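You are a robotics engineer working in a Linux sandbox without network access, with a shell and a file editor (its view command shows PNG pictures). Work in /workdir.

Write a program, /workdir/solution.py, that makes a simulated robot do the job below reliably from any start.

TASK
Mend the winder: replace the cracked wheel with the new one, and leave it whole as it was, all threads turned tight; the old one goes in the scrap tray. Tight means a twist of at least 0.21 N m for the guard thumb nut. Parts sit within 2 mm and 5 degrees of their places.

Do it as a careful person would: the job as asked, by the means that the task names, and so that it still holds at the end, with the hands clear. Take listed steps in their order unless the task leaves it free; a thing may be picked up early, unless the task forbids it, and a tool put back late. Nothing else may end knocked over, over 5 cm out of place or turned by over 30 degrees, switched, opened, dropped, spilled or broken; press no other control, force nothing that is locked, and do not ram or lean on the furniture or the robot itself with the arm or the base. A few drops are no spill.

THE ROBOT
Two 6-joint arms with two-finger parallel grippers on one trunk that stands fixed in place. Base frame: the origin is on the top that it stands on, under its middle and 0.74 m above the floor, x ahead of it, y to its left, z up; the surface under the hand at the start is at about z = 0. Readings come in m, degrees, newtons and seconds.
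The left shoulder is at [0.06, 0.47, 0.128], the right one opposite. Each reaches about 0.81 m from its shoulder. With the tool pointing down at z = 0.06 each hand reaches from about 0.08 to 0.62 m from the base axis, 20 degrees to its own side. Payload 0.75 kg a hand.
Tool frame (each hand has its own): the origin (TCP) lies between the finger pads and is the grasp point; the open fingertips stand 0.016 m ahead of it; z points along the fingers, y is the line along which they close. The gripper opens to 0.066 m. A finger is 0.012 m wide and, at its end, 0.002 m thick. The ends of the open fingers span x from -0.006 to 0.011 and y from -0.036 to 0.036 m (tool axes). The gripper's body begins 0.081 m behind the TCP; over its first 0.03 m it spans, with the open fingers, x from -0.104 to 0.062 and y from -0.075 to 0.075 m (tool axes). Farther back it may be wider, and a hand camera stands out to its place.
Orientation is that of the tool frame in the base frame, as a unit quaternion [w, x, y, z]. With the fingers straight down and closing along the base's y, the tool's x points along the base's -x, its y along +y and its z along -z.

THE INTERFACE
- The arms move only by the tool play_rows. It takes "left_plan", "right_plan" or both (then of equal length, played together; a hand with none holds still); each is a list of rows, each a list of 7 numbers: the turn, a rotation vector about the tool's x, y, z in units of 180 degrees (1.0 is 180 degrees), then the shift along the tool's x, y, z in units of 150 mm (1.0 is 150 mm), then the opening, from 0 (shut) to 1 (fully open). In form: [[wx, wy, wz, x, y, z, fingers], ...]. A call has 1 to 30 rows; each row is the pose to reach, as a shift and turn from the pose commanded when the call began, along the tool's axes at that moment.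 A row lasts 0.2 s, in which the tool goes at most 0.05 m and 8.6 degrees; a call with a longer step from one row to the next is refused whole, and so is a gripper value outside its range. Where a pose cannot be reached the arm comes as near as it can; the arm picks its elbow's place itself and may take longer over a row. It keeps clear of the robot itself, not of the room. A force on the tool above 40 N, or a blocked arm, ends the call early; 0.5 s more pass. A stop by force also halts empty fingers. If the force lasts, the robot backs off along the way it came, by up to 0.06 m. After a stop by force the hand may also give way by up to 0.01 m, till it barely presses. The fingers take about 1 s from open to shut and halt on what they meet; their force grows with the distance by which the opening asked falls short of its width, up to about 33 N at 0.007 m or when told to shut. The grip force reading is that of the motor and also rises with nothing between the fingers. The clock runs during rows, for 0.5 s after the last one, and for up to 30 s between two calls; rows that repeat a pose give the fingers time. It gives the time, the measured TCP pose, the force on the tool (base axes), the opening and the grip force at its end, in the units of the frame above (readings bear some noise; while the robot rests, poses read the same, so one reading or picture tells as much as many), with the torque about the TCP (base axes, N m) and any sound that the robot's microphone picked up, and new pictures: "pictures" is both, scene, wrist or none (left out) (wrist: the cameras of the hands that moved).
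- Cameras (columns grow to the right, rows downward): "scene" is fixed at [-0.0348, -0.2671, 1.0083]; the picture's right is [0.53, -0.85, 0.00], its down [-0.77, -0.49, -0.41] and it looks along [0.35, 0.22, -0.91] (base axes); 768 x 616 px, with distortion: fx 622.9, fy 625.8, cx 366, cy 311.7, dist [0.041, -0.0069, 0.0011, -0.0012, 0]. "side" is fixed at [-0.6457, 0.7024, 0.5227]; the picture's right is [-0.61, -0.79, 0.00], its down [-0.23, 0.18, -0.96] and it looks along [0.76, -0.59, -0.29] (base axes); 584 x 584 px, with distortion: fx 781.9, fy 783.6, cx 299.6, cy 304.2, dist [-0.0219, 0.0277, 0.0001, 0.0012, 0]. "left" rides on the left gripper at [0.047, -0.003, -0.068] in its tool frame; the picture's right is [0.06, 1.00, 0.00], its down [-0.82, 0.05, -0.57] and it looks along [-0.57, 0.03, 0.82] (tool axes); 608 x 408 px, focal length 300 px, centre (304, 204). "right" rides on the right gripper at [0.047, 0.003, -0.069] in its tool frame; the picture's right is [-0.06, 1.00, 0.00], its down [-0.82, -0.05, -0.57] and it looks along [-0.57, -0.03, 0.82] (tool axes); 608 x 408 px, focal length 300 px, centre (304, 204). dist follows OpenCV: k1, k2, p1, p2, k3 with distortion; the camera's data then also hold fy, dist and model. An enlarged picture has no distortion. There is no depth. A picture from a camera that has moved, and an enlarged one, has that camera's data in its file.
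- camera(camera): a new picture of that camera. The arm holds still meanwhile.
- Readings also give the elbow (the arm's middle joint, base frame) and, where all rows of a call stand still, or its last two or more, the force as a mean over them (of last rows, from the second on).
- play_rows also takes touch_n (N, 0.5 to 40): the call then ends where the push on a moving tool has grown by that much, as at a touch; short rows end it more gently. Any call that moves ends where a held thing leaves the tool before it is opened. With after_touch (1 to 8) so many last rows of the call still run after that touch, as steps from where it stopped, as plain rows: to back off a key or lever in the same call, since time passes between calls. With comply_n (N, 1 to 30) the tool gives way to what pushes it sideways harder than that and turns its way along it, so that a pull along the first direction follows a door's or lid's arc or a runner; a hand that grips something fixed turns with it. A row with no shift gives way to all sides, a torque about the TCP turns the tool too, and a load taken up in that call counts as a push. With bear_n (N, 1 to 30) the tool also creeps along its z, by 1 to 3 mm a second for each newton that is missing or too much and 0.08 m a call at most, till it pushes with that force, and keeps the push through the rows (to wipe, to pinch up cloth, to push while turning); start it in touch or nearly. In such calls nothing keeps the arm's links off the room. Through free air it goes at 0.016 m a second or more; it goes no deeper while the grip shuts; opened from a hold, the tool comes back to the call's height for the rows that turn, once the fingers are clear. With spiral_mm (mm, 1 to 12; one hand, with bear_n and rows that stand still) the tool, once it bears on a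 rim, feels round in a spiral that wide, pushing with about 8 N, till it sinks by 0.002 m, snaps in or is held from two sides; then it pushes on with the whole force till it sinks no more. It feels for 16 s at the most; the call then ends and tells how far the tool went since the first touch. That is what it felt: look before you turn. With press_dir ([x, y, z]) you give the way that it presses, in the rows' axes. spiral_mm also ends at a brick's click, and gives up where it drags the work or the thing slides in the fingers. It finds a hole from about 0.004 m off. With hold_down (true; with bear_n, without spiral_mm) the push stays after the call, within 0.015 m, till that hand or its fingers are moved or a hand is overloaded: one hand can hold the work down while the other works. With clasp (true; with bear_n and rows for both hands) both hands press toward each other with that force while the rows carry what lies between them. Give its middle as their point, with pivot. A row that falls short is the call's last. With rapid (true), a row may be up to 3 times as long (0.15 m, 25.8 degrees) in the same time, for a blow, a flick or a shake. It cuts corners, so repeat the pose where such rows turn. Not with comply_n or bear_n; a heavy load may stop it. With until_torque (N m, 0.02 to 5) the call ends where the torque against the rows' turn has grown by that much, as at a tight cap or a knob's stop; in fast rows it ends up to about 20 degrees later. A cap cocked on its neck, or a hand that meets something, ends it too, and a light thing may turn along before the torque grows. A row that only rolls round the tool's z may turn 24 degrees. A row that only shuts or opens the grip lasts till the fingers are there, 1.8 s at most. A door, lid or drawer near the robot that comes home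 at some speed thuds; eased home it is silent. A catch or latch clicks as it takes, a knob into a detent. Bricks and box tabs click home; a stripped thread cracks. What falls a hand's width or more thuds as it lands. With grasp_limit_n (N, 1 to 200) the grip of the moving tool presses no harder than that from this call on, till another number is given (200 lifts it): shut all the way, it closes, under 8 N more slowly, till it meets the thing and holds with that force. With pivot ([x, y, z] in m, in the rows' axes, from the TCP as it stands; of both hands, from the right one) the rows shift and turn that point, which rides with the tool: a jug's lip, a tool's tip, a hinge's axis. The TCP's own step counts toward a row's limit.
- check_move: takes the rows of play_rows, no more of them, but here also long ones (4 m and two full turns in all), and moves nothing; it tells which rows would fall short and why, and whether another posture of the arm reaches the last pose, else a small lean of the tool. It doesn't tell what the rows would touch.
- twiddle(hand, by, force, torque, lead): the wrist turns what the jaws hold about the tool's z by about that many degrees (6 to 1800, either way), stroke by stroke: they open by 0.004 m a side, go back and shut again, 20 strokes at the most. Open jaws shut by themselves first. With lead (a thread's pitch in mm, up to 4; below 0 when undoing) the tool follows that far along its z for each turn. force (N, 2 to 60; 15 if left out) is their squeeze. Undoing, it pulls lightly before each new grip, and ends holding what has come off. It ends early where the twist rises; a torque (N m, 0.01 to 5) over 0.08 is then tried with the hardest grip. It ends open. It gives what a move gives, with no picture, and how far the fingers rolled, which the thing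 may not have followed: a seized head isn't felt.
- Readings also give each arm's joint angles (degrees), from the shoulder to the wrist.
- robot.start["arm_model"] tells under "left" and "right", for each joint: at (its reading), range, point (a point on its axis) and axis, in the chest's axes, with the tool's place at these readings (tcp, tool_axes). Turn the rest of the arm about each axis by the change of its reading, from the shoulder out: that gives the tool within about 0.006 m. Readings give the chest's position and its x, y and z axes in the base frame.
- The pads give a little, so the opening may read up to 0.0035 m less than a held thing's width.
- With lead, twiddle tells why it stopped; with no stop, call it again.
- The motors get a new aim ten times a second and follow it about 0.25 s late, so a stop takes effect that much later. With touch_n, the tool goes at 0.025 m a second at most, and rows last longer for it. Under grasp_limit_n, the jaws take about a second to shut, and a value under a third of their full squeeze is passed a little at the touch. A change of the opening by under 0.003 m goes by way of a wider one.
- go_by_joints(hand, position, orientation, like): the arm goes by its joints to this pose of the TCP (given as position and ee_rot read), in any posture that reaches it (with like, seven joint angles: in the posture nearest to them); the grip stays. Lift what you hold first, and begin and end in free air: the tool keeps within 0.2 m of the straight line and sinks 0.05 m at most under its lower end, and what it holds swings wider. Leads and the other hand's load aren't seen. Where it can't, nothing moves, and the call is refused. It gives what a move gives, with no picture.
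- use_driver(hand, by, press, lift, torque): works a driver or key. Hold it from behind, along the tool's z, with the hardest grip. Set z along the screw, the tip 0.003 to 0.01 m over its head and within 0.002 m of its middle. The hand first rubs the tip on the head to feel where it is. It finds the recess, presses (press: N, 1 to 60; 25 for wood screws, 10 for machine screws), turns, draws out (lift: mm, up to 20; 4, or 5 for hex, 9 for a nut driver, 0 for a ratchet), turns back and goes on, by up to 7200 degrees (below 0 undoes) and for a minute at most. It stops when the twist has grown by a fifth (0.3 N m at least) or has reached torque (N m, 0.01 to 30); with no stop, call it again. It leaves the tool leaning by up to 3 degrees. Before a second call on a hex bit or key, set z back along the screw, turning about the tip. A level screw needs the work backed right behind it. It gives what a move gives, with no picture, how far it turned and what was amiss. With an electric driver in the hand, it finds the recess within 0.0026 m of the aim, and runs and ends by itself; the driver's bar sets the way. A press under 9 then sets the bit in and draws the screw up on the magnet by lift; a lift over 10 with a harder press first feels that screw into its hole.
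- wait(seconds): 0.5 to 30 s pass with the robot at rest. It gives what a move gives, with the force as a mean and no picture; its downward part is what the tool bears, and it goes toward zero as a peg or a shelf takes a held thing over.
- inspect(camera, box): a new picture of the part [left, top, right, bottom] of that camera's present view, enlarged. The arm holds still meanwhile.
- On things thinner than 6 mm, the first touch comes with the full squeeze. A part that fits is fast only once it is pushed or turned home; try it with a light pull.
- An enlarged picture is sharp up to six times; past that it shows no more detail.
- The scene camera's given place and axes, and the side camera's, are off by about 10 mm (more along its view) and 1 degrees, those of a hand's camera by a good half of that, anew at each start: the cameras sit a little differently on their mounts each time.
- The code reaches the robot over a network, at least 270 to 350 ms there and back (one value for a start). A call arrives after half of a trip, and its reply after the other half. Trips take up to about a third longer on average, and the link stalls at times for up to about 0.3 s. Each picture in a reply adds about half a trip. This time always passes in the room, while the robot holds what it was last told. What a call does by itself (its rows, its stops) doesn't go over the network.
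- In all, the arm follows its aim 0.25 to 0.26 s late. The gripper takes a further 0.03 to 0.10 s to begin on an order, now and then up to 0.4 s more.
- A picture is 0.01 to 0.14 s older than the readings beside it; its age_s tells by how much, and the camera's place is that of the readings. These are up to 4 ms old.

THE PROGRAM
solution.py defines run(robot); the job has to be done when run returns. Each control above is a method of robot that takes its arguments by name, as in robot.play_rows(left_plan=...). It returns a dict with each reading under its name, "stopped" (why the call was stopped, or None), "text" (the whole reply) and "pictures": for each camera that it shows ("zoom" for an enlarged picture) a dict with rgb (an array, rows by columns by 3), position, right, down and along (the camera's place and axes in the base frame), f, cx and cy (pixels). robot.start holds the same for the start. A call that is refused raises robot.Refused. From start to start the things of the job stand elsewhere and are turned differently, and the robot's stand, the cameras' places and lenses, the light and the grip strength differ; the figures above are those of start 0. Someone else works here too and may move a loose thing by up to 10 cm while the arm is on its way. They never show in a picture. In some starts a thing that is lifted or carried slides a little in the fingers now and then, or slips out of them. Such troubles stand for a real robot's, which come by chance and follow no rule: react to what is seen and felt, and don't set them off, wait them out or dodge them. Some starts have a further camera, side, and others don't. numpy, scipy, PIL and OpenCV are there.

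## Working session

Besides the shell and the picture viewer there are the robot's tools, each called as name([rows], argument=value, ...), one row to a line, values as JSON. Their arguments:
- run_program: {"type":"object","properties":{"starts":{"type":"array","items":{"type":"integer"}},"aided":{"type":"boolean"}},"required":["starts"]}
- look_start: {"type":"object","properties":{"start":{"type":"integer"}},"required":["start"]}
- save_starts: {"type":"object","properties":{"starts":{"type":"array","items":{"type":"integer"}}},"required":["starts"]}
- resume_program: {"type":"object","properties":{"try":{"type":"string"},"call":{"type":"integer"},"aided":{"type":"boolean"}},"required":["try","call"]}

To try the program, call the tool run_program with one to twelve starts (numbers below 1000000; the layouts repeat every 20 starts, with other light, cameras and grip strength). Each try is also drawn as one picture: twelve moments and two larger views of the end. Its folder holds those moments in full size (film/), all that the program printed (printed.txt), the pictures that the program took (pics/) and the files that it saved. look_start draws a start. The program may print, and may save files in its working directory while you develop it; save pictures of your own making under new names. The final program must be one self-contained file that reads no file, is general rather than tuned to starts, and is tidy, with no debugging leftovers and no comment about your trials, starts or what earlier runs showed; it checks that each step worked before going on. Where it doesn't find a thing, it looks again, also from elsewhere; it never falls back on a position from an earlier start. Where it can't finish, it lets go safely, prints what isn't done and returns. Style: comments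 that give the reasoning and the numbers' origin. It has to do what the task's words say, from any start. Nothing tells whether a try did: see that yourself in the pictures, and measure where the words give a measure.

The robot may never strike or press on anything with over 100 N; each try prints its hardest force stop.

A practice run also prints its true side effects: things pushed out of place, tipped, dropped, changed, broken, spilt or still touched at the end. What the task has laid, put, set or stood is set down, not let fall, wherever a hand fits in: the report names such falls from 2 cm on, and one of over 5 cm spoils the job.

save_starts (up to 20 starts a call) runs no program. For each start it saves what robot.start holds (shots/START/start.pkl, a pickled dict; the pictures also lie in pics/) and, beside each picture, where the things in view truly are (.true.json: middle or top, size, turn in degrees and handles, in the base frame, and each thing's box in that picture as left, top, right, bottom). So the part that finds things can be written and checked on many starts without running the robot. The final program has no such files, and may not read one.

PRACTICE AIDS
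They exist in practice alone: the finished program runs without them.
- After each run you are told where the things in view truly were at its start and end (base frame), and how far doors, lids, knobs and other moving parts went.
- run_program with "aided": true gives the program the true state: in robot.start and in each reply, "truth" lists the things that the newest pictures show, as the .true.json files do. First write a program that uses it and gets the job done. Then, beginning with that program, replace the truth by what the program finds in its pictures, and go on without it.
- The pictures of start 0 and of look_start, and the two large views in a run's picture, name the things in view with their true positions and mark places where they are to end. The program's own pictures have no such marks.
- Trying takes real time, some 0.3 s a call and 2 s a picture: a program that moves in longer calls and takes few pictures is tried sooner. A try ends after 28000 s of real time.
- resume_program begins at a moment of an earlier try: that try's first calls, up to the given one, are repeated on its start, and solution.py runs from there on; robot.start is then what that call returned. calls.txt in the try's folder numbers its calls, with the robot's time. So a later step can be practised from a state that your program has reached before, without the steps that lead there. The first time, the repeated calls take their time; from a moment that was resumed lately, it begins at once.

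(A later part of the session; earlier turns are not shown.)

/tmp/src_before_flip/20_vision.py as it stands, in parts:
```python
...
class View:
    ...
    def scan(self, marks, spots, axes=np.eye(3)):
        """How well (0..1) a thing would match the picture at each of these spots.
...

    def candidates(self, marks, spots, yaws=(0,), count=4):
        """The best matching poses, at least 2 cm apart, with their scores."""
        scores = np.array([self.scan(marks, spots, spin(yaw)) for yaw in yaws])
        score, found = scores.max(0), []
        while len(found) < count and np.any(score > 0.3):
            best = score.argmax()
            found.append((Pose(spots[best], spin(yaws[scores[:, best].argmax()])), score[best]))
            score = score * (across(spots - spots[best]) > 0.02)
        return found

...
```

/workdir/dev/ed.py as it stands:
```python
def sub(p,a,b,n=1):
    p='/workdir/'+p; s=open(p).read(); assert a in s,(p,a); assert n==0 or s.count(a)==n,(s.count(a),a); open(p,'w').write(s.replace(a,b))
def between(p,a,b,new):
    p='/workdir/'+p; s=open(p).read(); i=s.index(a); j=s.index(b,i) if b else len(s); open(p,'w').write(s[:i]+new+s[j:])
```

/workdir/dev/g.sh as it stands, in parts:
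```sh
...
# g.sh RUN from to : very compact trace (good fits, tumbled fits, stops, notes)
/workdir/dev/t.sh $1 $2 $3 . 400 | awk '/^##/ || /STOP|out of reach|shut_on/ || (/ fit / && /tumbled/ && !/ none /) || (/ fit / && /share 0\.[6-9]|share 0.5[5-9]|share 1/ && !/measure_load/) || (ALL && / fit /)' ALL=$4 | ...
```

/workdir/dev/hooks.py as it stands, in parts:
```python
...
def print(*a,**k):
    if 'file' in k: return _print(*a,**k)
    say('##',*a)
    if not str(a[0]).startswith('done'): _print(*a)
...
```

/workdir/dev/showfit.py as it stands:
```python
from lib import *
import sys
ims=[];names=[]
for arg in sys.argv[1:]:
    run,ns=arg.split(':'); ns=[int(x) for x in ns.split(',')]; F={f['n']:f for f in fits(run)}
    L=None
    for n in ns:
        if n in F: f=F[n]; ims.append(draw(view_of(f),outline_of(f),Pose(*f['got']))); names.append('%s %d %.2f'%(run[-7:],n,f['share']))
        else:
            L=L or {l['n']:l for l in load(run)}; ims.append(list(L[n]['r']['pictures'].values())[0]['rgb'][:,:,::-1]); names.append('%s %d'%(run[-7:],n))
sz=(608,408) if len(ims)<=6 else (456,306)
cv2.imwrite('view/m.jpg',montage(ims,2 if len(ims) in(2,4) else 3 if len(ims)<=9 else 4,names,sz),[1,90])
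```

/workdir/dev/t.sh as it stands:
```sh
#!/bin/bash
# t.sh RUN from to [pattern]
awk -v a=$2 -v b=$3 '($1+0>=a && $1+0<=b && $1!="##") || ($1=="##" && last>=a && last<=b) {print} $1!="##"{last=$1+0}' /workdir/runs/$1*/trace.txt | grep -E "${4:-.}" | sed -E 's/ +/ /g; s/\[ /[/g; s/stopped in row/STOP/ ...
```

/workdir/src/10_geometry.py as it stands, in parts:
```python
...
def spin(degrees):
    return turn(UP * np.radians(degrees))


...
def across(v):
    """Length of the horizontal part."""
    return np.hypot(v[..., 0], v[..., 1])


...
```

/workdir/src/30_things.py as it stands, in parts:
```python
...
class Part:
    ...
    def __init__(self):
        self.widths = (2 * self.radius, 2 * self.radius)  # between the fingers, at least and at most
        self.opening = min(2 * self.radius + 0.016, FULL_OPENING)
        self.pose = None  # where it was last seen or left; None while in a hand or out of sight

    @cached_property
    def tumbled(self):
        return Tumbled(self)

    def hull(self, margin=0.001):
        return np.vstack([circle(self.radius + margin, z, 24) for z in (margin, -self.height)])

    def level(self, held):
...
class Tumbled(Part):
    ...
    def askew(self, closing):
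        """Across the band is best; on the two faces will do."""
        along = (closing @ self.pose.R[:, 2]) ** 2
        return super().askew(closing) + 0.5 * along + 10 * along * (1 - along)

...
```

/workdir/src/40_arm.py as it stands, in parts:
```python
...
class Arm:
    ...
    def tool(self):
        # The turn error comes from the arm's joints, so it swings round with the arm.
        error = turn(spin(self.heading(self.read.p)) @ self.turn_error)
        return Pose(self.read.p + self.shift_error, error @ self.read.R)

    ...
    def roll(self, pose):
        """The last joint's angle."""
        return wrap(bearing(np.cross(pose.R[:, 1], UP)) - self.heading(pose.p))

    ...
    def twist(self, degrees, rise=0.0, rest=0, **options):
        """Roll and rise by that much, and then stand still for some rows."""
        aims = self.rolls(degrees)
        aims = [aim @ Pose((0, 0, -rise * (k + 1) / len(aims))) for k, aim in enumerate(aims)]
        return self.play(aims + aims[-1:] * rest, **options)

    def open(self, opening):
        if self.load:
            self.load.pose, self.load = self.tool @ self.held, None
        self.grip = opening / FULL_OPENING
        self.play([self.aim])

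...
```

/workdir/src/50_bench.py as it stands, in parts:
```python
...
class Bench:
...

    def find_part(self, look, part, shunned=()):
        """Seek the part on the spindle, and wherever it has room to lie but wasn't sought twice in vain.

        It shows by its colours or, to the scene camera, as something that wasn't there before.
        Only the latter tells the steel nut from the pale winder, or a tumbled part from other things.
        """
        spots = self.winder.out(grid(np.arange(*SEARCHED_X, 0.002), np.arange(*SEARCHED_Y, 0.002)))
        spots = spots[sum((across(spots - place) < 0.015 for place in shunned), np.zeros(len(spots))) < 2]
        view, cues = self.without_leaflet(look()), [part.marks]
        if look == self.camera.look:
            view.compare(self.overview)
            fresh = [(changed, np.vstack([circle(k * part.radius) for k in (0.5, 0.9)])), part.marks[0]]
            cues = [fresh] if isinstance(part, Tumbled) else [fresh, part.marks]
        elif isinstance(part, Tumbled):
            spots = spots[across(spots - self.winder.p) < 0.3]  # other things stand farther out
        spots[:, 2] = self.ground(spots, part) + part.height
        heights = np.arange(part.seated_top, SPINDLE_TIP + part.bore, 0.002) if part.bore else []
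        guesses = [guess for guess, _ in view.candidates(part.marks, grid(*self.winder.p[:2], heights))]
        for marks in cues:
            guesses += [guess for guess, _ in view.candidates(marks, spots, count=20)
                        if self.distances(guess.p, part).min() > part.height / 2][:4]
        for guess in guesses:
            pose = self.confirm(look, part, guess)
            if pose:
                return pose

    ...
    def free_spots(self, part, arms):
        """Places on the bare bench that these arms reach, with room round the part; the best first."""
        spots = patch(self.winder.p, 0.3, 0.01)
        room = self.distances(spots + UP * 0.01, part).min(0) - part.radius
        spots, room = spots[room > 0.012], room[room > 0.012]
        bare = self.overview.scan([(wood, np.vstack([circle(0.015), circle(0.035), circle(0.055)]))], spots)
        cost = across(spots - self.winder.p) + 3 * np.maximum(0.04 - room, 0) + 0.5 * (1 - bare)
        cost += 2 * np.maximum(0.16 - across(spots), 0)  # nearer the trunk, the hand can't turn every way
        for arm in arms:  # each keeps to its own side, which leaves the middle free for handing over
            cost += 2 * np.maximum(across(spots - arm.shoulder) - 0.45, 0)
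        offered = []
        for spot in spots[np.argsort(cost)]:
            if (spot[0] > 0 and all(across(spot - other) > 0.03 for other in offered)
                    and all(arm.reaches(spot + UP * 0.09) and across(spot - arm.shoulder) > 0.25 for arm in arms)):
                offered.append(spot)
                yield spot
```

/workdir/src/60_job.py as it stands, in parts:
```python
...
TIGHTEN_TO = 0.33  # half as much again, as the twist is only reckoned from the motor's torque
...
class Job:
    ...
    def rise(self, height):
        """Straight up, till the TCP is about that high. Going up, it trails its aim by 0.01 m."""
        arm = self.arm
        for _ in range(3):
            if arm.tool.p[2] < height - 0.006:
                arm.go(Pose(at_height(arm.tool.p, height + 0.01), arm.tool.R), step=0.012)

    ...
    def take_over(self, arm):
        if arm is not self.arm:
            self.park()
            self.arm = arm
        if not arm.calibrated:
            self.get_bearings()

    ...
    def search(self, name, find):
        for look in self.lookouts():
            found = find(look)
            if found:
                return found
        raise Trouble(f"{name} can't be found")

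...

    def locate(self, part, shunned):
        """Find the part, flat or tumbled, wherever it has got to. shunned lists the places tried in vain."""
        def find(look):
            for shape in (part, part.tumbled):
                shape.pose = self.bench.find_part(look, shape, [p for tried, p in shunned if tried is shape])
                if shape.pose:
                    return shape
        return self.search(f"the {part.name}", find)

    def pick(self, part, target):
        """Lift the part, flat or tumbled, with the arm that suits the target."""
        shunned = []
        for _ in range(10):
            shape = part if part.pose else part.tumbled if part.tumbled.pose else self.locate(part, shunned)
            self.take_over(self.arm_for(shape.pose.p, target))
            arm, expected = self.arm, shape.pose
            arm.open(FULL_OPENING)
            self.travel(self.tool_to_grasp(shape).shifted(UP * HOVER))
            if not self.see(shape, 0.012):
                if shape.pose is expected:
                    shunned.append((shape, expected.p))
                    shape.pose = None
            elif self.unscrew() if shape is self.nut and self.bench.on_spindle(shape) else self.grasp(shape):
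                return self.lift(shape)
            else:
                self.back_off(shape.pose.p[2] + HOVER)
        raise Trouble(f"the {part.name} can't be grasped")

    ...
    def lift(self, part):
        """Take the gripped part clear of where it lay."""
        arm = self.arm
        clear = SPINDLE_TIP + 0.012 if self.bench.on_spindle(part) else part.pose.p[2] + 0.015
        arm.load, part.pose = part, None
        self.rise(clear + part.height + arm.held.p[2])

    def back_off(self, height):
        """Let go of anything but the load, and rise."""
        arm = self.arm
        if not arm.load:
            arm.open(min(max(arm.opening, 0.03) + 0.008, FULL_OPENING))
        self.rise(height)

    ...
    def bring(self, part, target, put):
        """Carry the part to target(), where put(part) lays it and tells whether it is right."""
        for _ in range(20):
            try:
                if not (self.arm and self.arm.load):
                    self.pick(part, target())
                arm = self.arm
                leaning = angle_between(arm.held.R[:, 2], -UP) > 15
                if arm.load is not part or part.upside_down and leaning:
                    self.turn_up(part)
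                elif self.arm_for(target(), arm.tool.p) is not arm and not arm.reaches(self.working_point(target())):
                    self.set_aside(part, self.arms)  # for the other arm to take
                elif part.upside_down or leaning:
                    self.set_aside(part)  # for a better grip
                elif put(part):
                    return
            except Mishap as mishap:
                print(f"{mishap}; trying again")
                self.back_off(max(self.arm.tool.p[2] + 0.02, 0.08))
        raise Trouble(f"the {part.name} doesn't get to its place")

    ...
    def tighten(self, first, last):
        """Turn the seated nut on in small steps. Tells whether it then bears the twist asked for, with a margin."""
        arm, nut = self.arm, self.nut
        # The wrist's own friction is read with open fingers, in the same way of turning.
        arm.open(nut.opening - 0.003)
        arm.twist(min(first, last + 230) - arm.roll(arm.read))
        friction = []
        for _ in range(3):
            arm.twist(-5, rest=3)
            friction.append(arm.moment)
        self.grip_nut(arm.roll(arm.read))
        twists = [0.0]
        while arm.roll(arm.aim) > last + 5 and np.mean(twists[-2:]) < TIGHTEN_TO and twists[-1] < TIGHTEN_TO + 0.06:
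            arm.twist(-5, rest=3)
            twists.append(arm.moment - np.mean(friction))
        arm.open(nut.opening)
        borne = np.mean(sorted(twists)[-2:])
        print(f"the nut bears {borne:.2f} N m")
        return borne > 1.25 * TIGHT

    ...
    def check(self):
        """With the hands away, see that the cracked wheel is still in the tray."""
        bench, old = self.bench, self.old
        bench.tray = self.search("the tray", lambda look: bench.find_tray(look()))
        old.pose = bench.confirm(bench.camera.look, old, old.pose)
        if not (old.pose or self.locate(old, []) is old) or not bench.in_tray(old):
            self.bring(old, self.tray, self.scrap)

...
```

```bash
cd /workdir && cat > /tmp/e3.py <<'E'
import sys; sys.path.insert(0,'/workdir/dev')
from ed import *
J='src/60_job.py'; B='src/50_bench.py'; T='src/30_things.py'; V='src/20_vision.py'
between(J,"        twists = [0.0]\n","        print(f\"the nut bears",'''        twists, borne = [0.0], 0.0
        while arm.roll(arm.aim) > last + 5 and borne < TIGHTEN_TO:
            arm.twist(-5, rest=3)
            twists.append(arm.moment - np.mean(friction))
            borne = max(borne, np.mean(twists[-2:]), twists[-1] - 0.06)  # a single reading may be that far off
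        arm.open(nut.opening)
''')
sub(V,'''    def candidates(self, marks, spots, yaws=(0,), count=4):
        """The best matching poses, at least 2 cm apart, with their scores."""
        scores = np.array([self.scan(marks, spots, spin(yaw)) for yaw in yaws])
''','''    def candidates(self, marks, spots, yaws=(0,), count=4, odds=1.0):
        """The best matching poses, at least 2 cm apart, with their scores. odds favours some spots."""
        scores = np.array([self.scan(marks, spots, spin(yaw)) for yaw in yaws]) * odds
''')
sub(B,'''view.candidates(marks, spots, count=20)''','''view.candidates(marks, spots, count=20, odds=odds)''')
sub(B,'''        heights = np.arange(part.seated_top''','''        odds = 1 / (1 + 1.5 * across(spots - self.winder.p))
        heights = np.arange(part.seated_top''')
sub(B,"def find_part(self, look, part, shunned=()):","def find_part(self, look, part):")
sub(B,"wasn't sought twice in vain","wasn't sought thrice in vain")
sub(B,"for place in shunned), np.zeros(len(spots))) < 2]","for place in part.missed), np.zeros(len(spots))) < 3]")
sub(B,'''        bare = self.overview.scan''','''        wanted = 0.08 if part.upside_down or isinstance(part, Tumbled) else 0.04  # a leaning hand needs more
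        bare = self.overview.scan''')
sub(B,"3 * np.maximum(0.04 - room, 0)","3 * np.maximum(wanted - room, 0)")
sub(T,'''None while in a hand or out of sight

''','''None while in a hand or out of sight
        self.missed = []  # where it was thought to be and couldn't be picked up

    def forget(self):
        if self.pose:
            self.missed.append(self.pose.p)
            self.pose = None

''')
sub(T,"0.5 * along + 10","along + 10")
between(J,"    def locate(self","            self.take_over(",'''    def locate(self, part):
        """Find the part, flat or tumbled, wherever it has got to."""
        def find(look):
            for shape in (part, part.tumbled):
                shape.pose = self.bench.find_part(look, shape)
                if shape.pose:
                    return shape
        return self.search(f"the {part.name}", find)

    def pick(self, part, target):
        """Lift the part, flat or tumbled, with the arm that suits the target."""
        for _ in range(10):
            shape = part if part.pose else part.tumbled if part.tumbled.pose else self.locate(part)
''')
sub(J,'''                    shunned.append((shape, expected.p))
                    shape.pose = None
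''','''                    shape.forget()
''')
sub(J,"arm.load, part.pose = part, None\n        self.rise(clear","arm.load, part.pose, part.missed = part, None, []\n        self.rise(clear")
sub(J,"self.locate(old, [])","self.locate(old)")
sub(J,'''                self.back_off(max(self.arm.tool.p[2] + 0.02, 0.08))
''','''                part.tumbled.forget()  # it may have rolled, or have been something else
                self.back_off(np.clip(self.arm.tool.p[2] + 0.02, 0.08, 0.16))
''')
E
python3 /tmp/e3.py && dev/build.sh dev
```

```text
(no output)
```

run_program(starts=[160,161,162,163,164,165,166,167,168,169,170,171], aided=true)

```text
start 160: the program ran to its end; ended at 617 s after 426 calls; force stops 0; side effects: none; picture: runs/027_start160/film.png
truly, at the start (base frame, m): new wheel middle [0.298, 0.292, 0.007], turned 17.0 degrees; wheel guard middle [0.295, 0.08, 0.059], turned -90.0 degrees; guard thumb nut middle [0.295, 0.08, 0.079], turned -90.0 degrees; scrap tray top [0.275, -0.16, 0.004], turned -90.0 degrees; scrap tray middle [0.275, -0.16, 0.013], turned -90.0 degrees; leaflet middle [0.547, 0.097, 0.133], turned -87.0 degrees; calculator middle [0.565, 0.62, 0.01], turned -100.0 degrees
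truly, at the end (base frame, m): new wheel middle [0.295, 0.08, 0.058], turned 15.0 degrees; wheel guard middle [0.295, 0.08, 0.059], turned 176.0 degrees; guard thumb nut middle [0.295, 0.08, 0.079], turned -66.0 degrees; cracked wheel middle [0.276, -0.16, 0.011], turned -144.0 degrees; scrap tray top [0.275, -0.159, 0.004], turned -90.0 degrees; flask cup middle [0.615, -0.46, 0.232], turned -90.0 degrees; vacuum flask middle [0.615, -0.46, 0.127], turned -90.0 degrees; scrap tray middle [0.275, -0.159, 0.013], turned -90.0 degrees
the nut bears 0.37 N m
real s 475

start 161: the program ran to its end; ended at 591 s after 396 calls; force stops 0; side effects: none; picture: runs/027_start161/film.png
truly, at the start (base frame, m): new wheel middle [0.414, 0.244, 0.007], turned 178.0 degrees; wheel guard middle [0.295, -0.02, 0.059], turned -90.0 degrees; guard thumb nut middle [0.295, -0.02, 0.079], turned -90.0 degrees; scrap tray top [0.275, -0.26, 0.004], turned -90.0 degrees; leaflet middle [0.473, -0.075, 0.133], turned -84.0 degrees; scrap tray middle [0.275, -0.26, 0.013], turned -90.0 degrees
truly, at the end (base frame, m): new wheel middle [0.295, -0.021, 0.058], turned 166.0 degrees; wheel guard middle [0.295, -0.02, 0.059], turned -133.0 degrees; guard thumb nut middle [0.295, -0.02, 0.079], turned 94.0 degrees; cracked wheel middle [0.278, -0.26, 0.011], turned -63.0 degrees; scrap tray top [0.275, -0.26, 0.004], turned -90.0 degrees; flask cup middle [0.615, -0.56, 0.232], turned -90.0 degrees; scrap tray middle [0.275, -0.26, 0.013], turned -90.0 degrees; vacuum flask middle [0.615, -0.56, 0.127], turned -90.0 degrees; calculator middle [0.565, 0.52, 0.01], turned -100.0 degrees
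the nut bears 0.34 N m
real s 445

start 162: the program ran to its end; ended at 685 s after 465 calls; force stops 0; side effects: none; picture: runs/027_start162/film.png
truly, at the start (base frame, m): new wheel middle [0.213, 0.273, 0.007], turned 100.0 degrees; wheel guard middle [0.195, 0.08, 0.059], turned -90.0 degrees; guard thumb nut middle [0.195, 0.08, 0.079], turned -90.0 degrees; scrap tray top [0.175, -0.16, 0.004], turned -90.0 degrees; flask cup middle [0.515, -0.46, 0.232], turned -90.0 degrees; leaflet middle [0.463, 0.128, 0.133], turned -86.0 degrees; vacuum flask middle [0.515, -0.46, 0.127], turned -90.0 degrees
truly, at the end (base frame, m): new wheel middle [0.195, 0.08, 0.058], turned 120.0 degrees; wheel guard middle [0.196, 0.08, 0.059], turned 130.0 degrees; guard thumb nut middle [0.195, 0.08, 0.079], turned -51.0 degrees; cracked wheel middle [0.175, -0.161, 0.011], turned -134.0 degrees; scrap tray top [0.175, -0.16, 0.004], turned -90.0 degrees; flask cup middle [0.515, -0.46, 0.232], turned -90.0 degrees; vacuum flask middle [0.515, -0.46, 0.127], turned -90.0 degrees; calculator middle [0.465, 0.62, 0.01], turned -100.0 degrees; leaflet middle [0.463, 0.128, 0.133], turned -86.0 degrees; scrap tray middle [0.175, -0.16, 0.013], turned -90.0 degrees
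264 right hand out of reach, approached as far as the arm can: row 3 (row 3: joint 5 at its end (1 is at the shoulder); shor
the right arm fell short; trying again
the nut bears 0.35 N m
real s 498

start 163: the program ran to its end; ended at 635 s after 430 calls; force stops 0; side effects: none; picture: runs/027_start163/film.png
truly, at the start (base frame, m): new wheel middle [0.318, 0.226, 0.007], turned 122.0 degrees; wheel guard middle [0.245, 0.08, 0.059], turned -90.0 degrees; guard thumb nut middle [0.245, 0.08, 0.079], turned -90.0 degrees; scrap tray top [0.225, -0.16, 0.004], turned -90.0 degrees; leaflet middle [0.499, 0.126, 0.133], turned -81.0 degrees; scrap tray middle [0.225, -0.16, 0.013], turned -90.0 degrees
truly, at the end (base frame, m): new wheel middle [0.245, 0.08, 0.058], turned 82.0 degrees; wheel guard middle [0.245, 0.08, 0.059], turned 139.0 degrees; guard thumb nut middle [0.245, 0.08, 0.079], turned -97.0 degrees; cracked wheel middle [0.223, -0.161, 0.011], turned 161.0 degrees; scrap tray top [0.225, -0.16, 0.004], turned -90.0 degrees; flask cup middle [0.565, -0.46, 0.232], turned -90.0 degrees; vacuum flask middle [0.565, -0.46, 0.127], turned -90.0 degrees; scrap tray middle [0.225, -0.16, 0.013], turned -90.0 degrees
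the nut bears 0.46 N m
real s 473

start 164: the program ran to its end; ended at 709 s after 499 calls; force stops 0; side effects: none; picture: runs/027_start164/film.png
truly, at the start (base frame, m): new wheel middle [0.169, 0.259, 0.007], turned -157.0 degrees; wheel guard middle [0.145, -0.02, 0.059], turned -90.0 degrees; guard thumb nut middle [0.145, -0.02, 0.079], turned -90.0 degrees; scrap tray top [0.125, -0.26, 0.004], turned -90.0 degrees; leaflet middle [0.369, 0.083, 0.133], turned -78.0 degrees; scrap tray middle [0.125, -0.26, 0.013], turned -90.0 degrees
truly, at the end (base frame, m): new wheel middle [0.145, -0.02, 0.058], turned 172.0 degrees; wheel guard middle [0.145, -0.021, 0.059], turned -162.0 degrees; guard thumb nut middle [0.145, -0.02, 0.079], turned 166.0 degrees; cracked wheel middle [0.122, -0.257, 0.011], turned -60.0 degrees; scrap tray top [0.125, -0.259, 0.004], turned -90.0 degrees; flask cup middle [0.465, -0.56, 0.232], turned -90.0 degrees; vacuum flask middle [0.465, -0.56, 0.127], turned -90.0 degrees; calculator middle [0.415, 0.52, 0.01], turned -100.0 degrees; scrap tray middle [0.125, -0.259, 0.013], turned -90.0 degrees; leaflet middle [0.369, 0.083, 0.133], turned -78.0 degrees
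the thumb nut slipped out of the fingers; trying again
the nut bears 0.38 N m
real s 508

start 165: the program ran to its end; ended at 648 s after 431 calls; force stops 0; side effects: none; picture: runs/027_start165/film.png
truly, at the start (base frame, m): new wheel middle [0.158, 0.1, 0.007], turned 173.0 degrees; wheel guard middle [0.295, 0.03, 0.059], turned -90.0 degrees; guard thumb nut middle [0.295, 0.03, 0.079], turned -90.0 degrees; scrap tray top [0.275, -0.21, 0.004], turned -90.0 degrees; leaflet middle [0.513, -0.011, 0.133], turned -76.0 degrees; scrap tray middle [0.275, -0.21, 0.013], turned -90.0 degrees
truly, at the end (base frame, m): new wheel middle [0.295, 0.03, 0.058], turned 103.0 degrees; wheel guard middle [0.295, 0.03, 0.059], turned -114.0 degrees; guard thumb nut middle [0.295, 0.03, 0.079], turned -108.0 degrees; cracked wheel middle [0.274, -0.208, 0.011], turned -154.0 degrees; scrap tray top [0.275, -0.21, 0.004], turned -90.0 degrees; flask cup middle [0.615, -0.51, 0.232], turned -90.0 degrees; vacuum flask middle [0.615, -0.51, 0.127], turned -90.0 degrees; scrap tray middle [0.275, -0.21, 0.013], turned -90.0 degrees
the nut bears 0.50 N m
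real s 456

start 166: the program ran to its end; ended at 631 s after 421 calls; force stops 0; side effects: none; picture: runs/027_start166/film.png
truly, at the start (base frame, m): new wheel middle [0.317, -0.029, 0.007], turned -109.0 degrees; wheel guard middle [0.195, 0.03, 0.059], turned -90.0 degrees; guard thumb nut middle [0.195, 0.03, 0.079], turned -90.0 degrees; scrap tray top [0.175, -0.21, 0.004], turned -90.0 degrees; leaflet middle [0.475, 0.009, 0.133], turned -89.0 degrees; scrap tray middle [0.175, -0.21, 0.013], turned -90.0 degrees; flask cup middle [0.515, -0.51, 0.232], turned -90.0 degrees; vacuum flask middle [0.515, -0.51, 0.127], turned -90.0 degrees
truly, at the end (base frame, m): new wheel middle [0.195, 0.03, 0.058], turned -90.0 degrees; wheel guard middle [0.195, 0.03, 0.059], turned -175.0 degrees; guard thumb nut middle [0.195, 0.03, 0.079], turned -48.0 degrees; cracked wheel middle [0.171, -0.21, 0.011], turned -63.0 degrees; scrap tray top [0.175, -0.21, 0.004], turned -90.0 degrees; flask cup middle [0.515, -0.51, 0.232], turned -90.0 degrees; vacuum flask middle [0.515, -0.51, 0.127], turned -90.0 degrees; calculator middle [0.465, 0.57, 0.01], turned -100.0 degrees; scrap tray middle [0.175, -0.21, 0.013], turned -90.0 degrees
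the nut bears 0.37 N m
real s 450

start 167: the program ran to its end; ended at 750 s after 509 calls; force stops 0; side effects: none; picture: runs/027_start167/film.png
truly, at the start (base frame, m): new wheel middle [0.226, 0.306, 0.007], turned -112.0 degrees; wheel guard middle [0.145, 0.08, 0.059], turned -90.0 degrees; guard thumb nut middle [0.145, 0.08, 0.079], turned -90.0 degrees; scrap tray top [0.125, -0.16, 0.004], turned -90.0 degrees; flask cup middle [0.465, -0.46, 0.232], turned -90.0 degrees; vacuum flask middle [0.465, -0.46, 0.127], turned -90.0 degrees; calculator middle [0.415, 0.62, 0.01], turned -100.0 degrees; leaflet middle [0.372, 0.101, 0.133], turned -90.0 degrees
truly, at the end (base frame, m): new wheel middle [0.145, 0.08, 0.058], turned -107.0 degrees; wheel guard middle [0.145, 0.081, 0.059], turned -111.0 degrees; guard thumb nut middle [0.145, 0.08, 0.079], turned -83.0 degrees; cracked wheel middle [0.127, -0.162, 0.011], turned 80.0 degrees; scrap tray top [0.125, -0.16, 0.004], turned -90.0 degrees; flask cup middle [0.465, -0.46, 0.232], turned -90.0 degrees; vacuum flask middle [0.465, -0.46, 0.127], turned -90.0 degrees; calculator middle [0.415, 0.62, 0.01], turned -100.0 degrees; leaflet middle [0.372, 0.101, 0.133], turned -90.0 degrees
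the thumb nut slipped out of the fingers; trying again
the nut bears 0.39 N m
real s 563

start 168: the program ran to its end; ended at 600 s after 416 calls; force stops 0; side effects: none; picture: runs/027_start168/film.png
truly, at the start (base frame, m): new wheel middle [0.171, 0.244, 0.007], turned 51.0 degrees; wheel guard middle [0.145, 0.03, 0.059], turned -90.0 degrees; guard thumb nut middle [0.145, 0.03, 0.079], turned -90.0 degrees; scrap tray top [0.125, -0.21, 0.004], turned -90.0 degrees; leaflet middle [0.374, -0.009, 0.133], turned -83.0 degrees; scrap tray middle [0.125, -0.21, 0.013], turned -90.0 degrees
truly, at the end (base frame, m): new wheel middle [0.145, 0.03, 0.058], turned 20.0 degrees; wheel guard middle [0.145, 0.03, 0.059], turned 166.0 degrees; guard thumb nut middle [0.145, 0.03, 0.079], turned -27.0 degrees; cracked wheel middle [0.125, -0.21, 0.011], turned -62.0 degrees; scrap tray top [0.125, -0.21, 0.004], turned -90.0 degrees; flask cup middle [0.465, -0.51, 0.232], turned -90.0 degrees; vacuum flask middle [0.465, -0.51, 0.127], turned -90.0 degrees; calculator middle [0.415, 0.57, 0.01], turned -100.0 degrees; scrap tray middle [0.125, -0.21, 0.013], turned -90.0 degrees
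the nut bears 0.35 N m
real s 464

start 169: the program ran to its end; ended at 620 s after 442 calls; force stops 0; side effects: none; picture: runs/027_start169/film.png
truly, at the start (base frame, m): new wheel middle [0.32, 0.324, 0.007], turned -133.0 degrees; wheel guard middle [0.245, 0.08, 0.059], turned -90.0 degrees; guard thumb nut middle [0.245, 0.08, 0.079], turned -90.0 degrees; scrap tray top [0.225, -0.16, 0.004], turned -90.0 degrees; flask cup middle [0.565, -0.46, 0.232], turned -90.0 degrees; vacuum flask middle [0.565, -0.46, 0.127], turned -90.0 degrees; leaflet middle [0.473, 0.049, 0.133], turned -101.0 degrees; calculator middle [0.515, 0.62, 0.01], turned -100.0 degrees
truly, at the end (base frame, m): new wheel middle [0.245, 0.08, 0.058], turned -133.0 degrees; wheel guard middle [0.245, 0.08, 0.059], turned 175.0 degrees; guard thumb nut middle [0.245, 0.08, 0.079], turned -90.0 degrees; cracked wheel middle [0.226, -0.161, 0.011], turned -56.0 degrees; scrap tray top [0.225, -0.16, 0.004], turned -90.0 degrees; flask cup middle [0.565, -0.46, 0.232], turned -90.0 degrees; vacuum flask middle [0.565, -0.46, 0.127], turned -90.0 degrees; calculator middle [0.515, 0.62, 0.01], turned -100.0 degrees; scrap tray middle [0.225, -0.16, 0.013], turned -90.0 degrees
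the nut bears 0.34 N m
real s 454

start 170: the program ran to its end; ended at 598 s after 414 calls; force stops 0; side effects: none; picture: runs/027_start170/film.png
truly, at the start (base frame, m): new wheel middle [0.151, -0.029, 0.007], turned 154.0 degrees; wheel guard middle [0.245, 0.03, 0.059], turned -90.0 degrees; guard thumb nut middle [0.245, 0.03, 0.079], turned -90.0 degrees; scrap tray top [0.225, -0.21, 0.004], turned -90.0 degrees; scrap tray middle [0.225, -0.21, 0.013], turned -90.0 degrees; leaflet middle [0.504, -0.057, 0.133], turned -91.0 degrees; flask cup middle [0.565, -0.51, 0.232], turned -90.0 degrees; vacuum flask middle [0.565, -0.51, 0.127], turned -90.0 degrees
truly, at the end (base frame, m): new wheel middle [0.245, 0.03, 0.058], turned 125.0 degrees; wheel guard middle [0.245, 0.03, 0.059], turned 160.0 degrees; guard thumb nut middle [0.245, 0.03, 0.079], turned -95.0 degrees; cracked wheel middle [0.223, -0.21, 0.011], turned -66.0 degrees; scrap tray top [0.225, -0.21, 0.004], turned -90.0 degrees; flask cup middle [0.565, -0.51, 0.232], turned -90.0 degrees; vacuum flask middle [0.565, -0.51, 0.127], turned -90.0 degrees; scrap tray middle [0.225, -0.21, 0.013], turned -90.0 degrees
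the nut bears 0.40 N m
real s 427

start 171: the program ran to its end; ended at 474 s after 325 calls; force stops 0; side effects: none; picture: runs/027_start171/film.png
truly, at the start (base frame, m): new wheel middle [0.234, 0.3, 0.007], turned -132.0 degrees; wheel guard middle [0.245, -0.02, 0.059], turned -90.0 degrees; guard thumb nut middle [0.245, -0.02, 0.079], turned -90.0 degrees; scrap tray top [0.225, -0.26, 0.004], turned -90.0 degrees; leaflet middle [0.512, 0.096, 0.133], turned -95.0 degrees; scrap tray middle [0.225, -0.26, 0.013], turned -90.0 degrees
truly, at the end (base frame, m): new wheel middle [0.234, 0.3, 0.007], turned -132.0 degrees; wheel guard middle [0.124, -0.15, 0.013], turned 9.0 degrees; guard thumb nut middle [0.145, -0.08, 0.008], turned -132.0 degrees; cracked wheel middle [0.245, -0.02, 0.058], turned -90.0 degrees; scrap tray top [0.225, -0.26, 0.004], turned -90.0 degrees; scrap tray middle [0.225, -0.26, 0.013], turned -90.0 degrees; calculator middle [0.515, 0.52, 0.01], turned -100.0 degrees
the thumb nut slipped out of the fingers; trying again
stopped, as the guard can't be set down. Not done: take off the guard; put the cracked wheel in the tray; fit the new wheel; fit the guard; screw the nut on tight; look it all over
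the hand can't withdraw, as the guard slipped out of the fingers
real s 380
```

```bash
cd /workdir && grep -n "##" runs/027_start171/trace.txt | head; dev/t.sh 027_start171 195 330 "fit|sink|##|shut_on|STOP" 175 | head -40; echo; dev/t.sh 027_start162 255 268 "." 230
```

```text
13:## done: see what stands where
98:## the thumb nut slipped out of the fingers; trying again
138:## done: unscrew the thumb nut
262:## stopped, as the guard can't be set down. Not done: take off the guard; put the cracked wheel in the tray; fit the new wheel; fit the guard; screw the nut on tight; look it all over
288:## the hand can't withdraw, as the guard slipped out of the fingers
 201 r 291 put_down>sink>shift 8 p -130.7 -138.6 38.1 lag -6 -8 -1 F 0.3 2.0 2.7 M -0.02 o 56.7 STOP 2 the force on the tool changed by as much as was asked; the commanded pos
 202 r 293 put_down>sink>shift 7 p -130.6 -138.3 38.1 lag -7 -9 0 F 0.9 1.7 1.6 M 0.02 o 56.7 STOP 3 the force on the tool changed by as much as was asked; the commanded pose 
 212 r 305 put_down>sink>shift 8 p -160.5 -120.5 37.9 lag -6 -8 -3 F 0.5 -1.3 1.0 M 0.0 o 56.7 STOP 3 the force on the tool changed by as much as was asked; the commanded pose
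 222 r 318 put_down>sink>shift 7 p -79.4 -118.7 38.1 lag -7 -7 -6 F 0.2 0.1 0.2 M -0.03 o 56.7 STOP 2 the force on the tool changed by as much as was asked; the commanded pose
 232 r 332 put_down>sink>shift 8 p 129.9 -158.4 38.7 lag -6 -5 -6 F 1.2 1.9 3.4 M 0.02 o 56.3 STOP 2 the force on the tool changed by as much as was asked; the commanded pose 
 242 r 349 put_down>sink>shift 7 p -90.3 -0.3 37.1 lag -7 -5 -5 F -1.2 0.9 1.8 M -0.05 o 56.2 STOP 3 the force on the tool changed by as much as was asked; the commanded pose 
 252 r 365 put_down>sink>shift 7 p 101.0 -100.4 38.4 lag -7 -5 -5 F -0.1 -0.1 -0.3 M 0.0 o 56.2 STOP 2 the force on the tool changed by as much as was asked; the commanded pos
 262 r 377 put_down>sink>shift 8 p 100.5 -190.4 38.9 lag -5 -5 -3 F 1.0 0.4 1.9 M 0.03 o 56.2 STOP 3 the force on the tool changed by as much as was asked; the commanded pose 
 272 r 398 put_down>sink>shift 7 p -159.3 -149.1 38.3 lag -6 -8 0 F 0.6 0.1 1.4 M 0.0 o 56.2 STOP 2 the force on the tool changed by as much as was asked; the commanded pose n
 282 r 412 put_down>sink>shift 8 p 59.3 -129.0 38.5 lag -7 -6 -7 F 0.5 0.9 0.9 M 0.0 o 56.2 STOP 3 the force on the tool changed by as much as was asked; the commanded pose no
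 291 r 425 put_down>sink>shift 8 p -140.2 -177.5 38.4 lag -6 -8 1 F -1.2 1.0 2.0 M -0.01 o 55.1 STOP 2 the force on the tool changed by as much as was asked; the commanded pos
## stopped, as the guard can't be set down. Not done: take off the guard; put the cracked wheel in the tray; fit the new wheel; fit the guard; screw the nut on tight; look it 
 302 r 441 put_down>sink>shift 7 p 90.2 -131.4 38.7 lag -6 -5 -9 F -0.9 -0.9 -0.5 M -0.04 o 55.1 STOP 3 the force on the tool changed by as much as was asked; the commanded po
 312 r 454 put_down>sink>shift 8 p 98.1 -160.8 38.8 lag -5 -5 -4 F -3.1 -3.8 -1.3 M 0.03 o 55.1 STOP 2 the force on the tool changed by as much as was asked; the commanded pos
 321 r 467 put_down>sink>shift 8 p -128.2 -141.1 39.0 lag -8 -8 -2 F 0.1 -0.1 -1.1 M -0.01 o 55.0 STOP 2 the force on the tool changed by as much as was asked; the commanded p
## the hand can't withdraw, as the guard slipped out of the fingers

 255 r 373 put_down>lower>nudge 2 p -20.2 -240.3 48.0 lag -1 1 -1 F 0.3 0.4 1.3 M 0.03 o 37.6 
 256 r 375 put_down>lower>nudge 2 p -20.2 -240.6 41.7 lag -1 1 -1 F 0.9 0.8 2.4 M -0.02 o 37.6 
 257 r 376 put_down>lower>nudge 1 p -20.3 -240.6 36.2 lag -2 1 -1 F 0.7 1.1 1.9 M 0.04 o 37.6 
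 258 r 378 put_down>sink>shift 8 p -20.3 -240.5 19.8 lag -2 1 -1 F -0.1 0.7 0.1 M 0.02 o 37.6 STOP 7 the force on the tool changed by as much as was asked; the commanded pose now lies on the row's line, as far along as t
 259 r 379 scrap>put_down>open 1 p -20.5 -241.4 20.0 lag -2 1 0 F -0.2 0.2 0.5 M 0.04 o 54.4 
 260 r 381 put_down>rise>go 6 p -20.8 -245.3 77.7 lag -1 2 0 F 0.9 0.2 -3.8 M -0.03 o 54.4 
 261 fit see>confirm>make_out cracked wheel share 0.77 moved [-1. -0.7 0.1] [-0.8 -0.2 0. ] at [-21.2 -241.2 12.9] tilt 0.8 ERR [-1.2 -0.2 -4.6] truetilt 0
## done: put the cracked wheel in the tray
 263 r 390 park>travel>go 30 p 92.6 -499.8 382.5 lag 0 4 6 F 0.6 -0.3 -4.2 M -0.01 o 54.4 
 264 r 392 park>travel>go 10 p 71.7 -531.5 400.8 lag -1 -2 1 F 0.7 -0.5 -3.4 M -0.04 o 54.4 right hand out of reach, approached as far as the arm can: row 3 (row 3: joint 5 at its end (1 is at the shoulder); short by 0.021 m and 0
## the right arm fell short; trying again
 265 r 393 bring>back_off>open 1 p 70.8 -531.6 401.5 lag 0 0 0 F 1.9 0.5 -0.2 M -0.02 o 62.9 
 267 r 396 park>travel>go 10 p 59.6 -548.4 313.6 lag 1 0 -1 F 2.5 0.4 3.1 M -0.03 o 62.9 
 268 l 397 bring>pick>open 1 p 58.7 352.9 313.6 lag 2 -1 -2 F -0.5 -0.1 -1.0 M 0.0 o 65.8 
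```

```bash
cd /workdir && dev/t.sh 027_start171 150 202 "fit|sink|##|shut_on|STOP" 200 | head -30; python3 dev/showfit.py 027_start171:$(dev/t.sh 027_start171 150 202 "fit.*guard" 150 | awk '{print $1}' | uniq | tail -4 | paste -sd,)
```

```text
 158 fit grasp>see>sight winder_outline share 0.94 moved [0.4 0.2 0.3] [0.1 0. 0.2] 
 159 fit see>confirm>make_out guard share 0.98 moved [-0.1 0.2 0.5] [0.3 0.2 0. ] at [-0.1 0.2 72.6] tilt 0.4 ERR [-0.1 0.2 0.6] truetilt 0
 164 fit grasp>see>sight winder_outline share 0.96 moved [-0.5 -0.6 -0.3] [-0.1 0.2 0.1] 
 165 fit see>confirm>make_out guard share 0.90 moved [0.1 0.2 -0. ] [-0.3 0. 0. ] at [0. 0.4 72.6] tilt 0.3 ERR [0. 0.4 0.6] truetilt 0
 166 r 238 grasp>shut_on>open 1 p 0.6 0.2 73.3 lag 1 -2 -4 F 1.5 3.3 8.7 M 0.01 o 56.8 
 168 fit bring>set_aside>measure_load guard share 0.44 moved [1.8 -0.8 5.1] [0.4 1.7 0. ] at [-2.7 -0.7 122.3] tilt 2.0 ERR [-1.7 0.3 4.3] truetilt 6 held [2.3 -1.1 5.8]
 168 fit bring>set_aside>measure_load guard share 0.54 moved [1.6 -0.4 6.5] [-0.3 1. 0. ] at [-2.3 -0.6 120.9] tilt 1.2 ERR [-1.3 0.4 2.9] truetilt 6 held [2.1 -0.7 7.2]
 181 r 258 put_down>sink>shift 8 p 91.6 -129.4 38.8 lag -6 -3 -12 F -1.6 -2.4 2.3 M 0.05 o 57.1 STOP 3 the force on the tool changed by as much as was asked; the commanded pose now lies on the row's l
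 192 r 278 put_down>sink>shift 8 p 100.2 -158.4 38.9 lag -6 -4 -3 F 1.3 0.2 1.0 M 0.01 o 57.1 STOP 3 the force on the tool changed by as much as was asked; the commanded pose now lies on the row's lin
 201 r 291 put_down>sink>shift 8 p -130.7 -138.6 38.1 lag -6 -8 -1 F 0.3 2.0 2.7 M -0.02 o 56.7 STOP 2 the force on the tool changed by as much as was asked; the commanded pose now lies on the row's l
 202 r 293 put_down>sink>shift 7 p -130.6 -138.3 38.1 lag -7 -9 0 F 0.9 1.7 1.6 M 0.02 o 56.7 STOP 3 the force on the tool changed by as much as was asked; the commanded pose now lies on the row's lin
```

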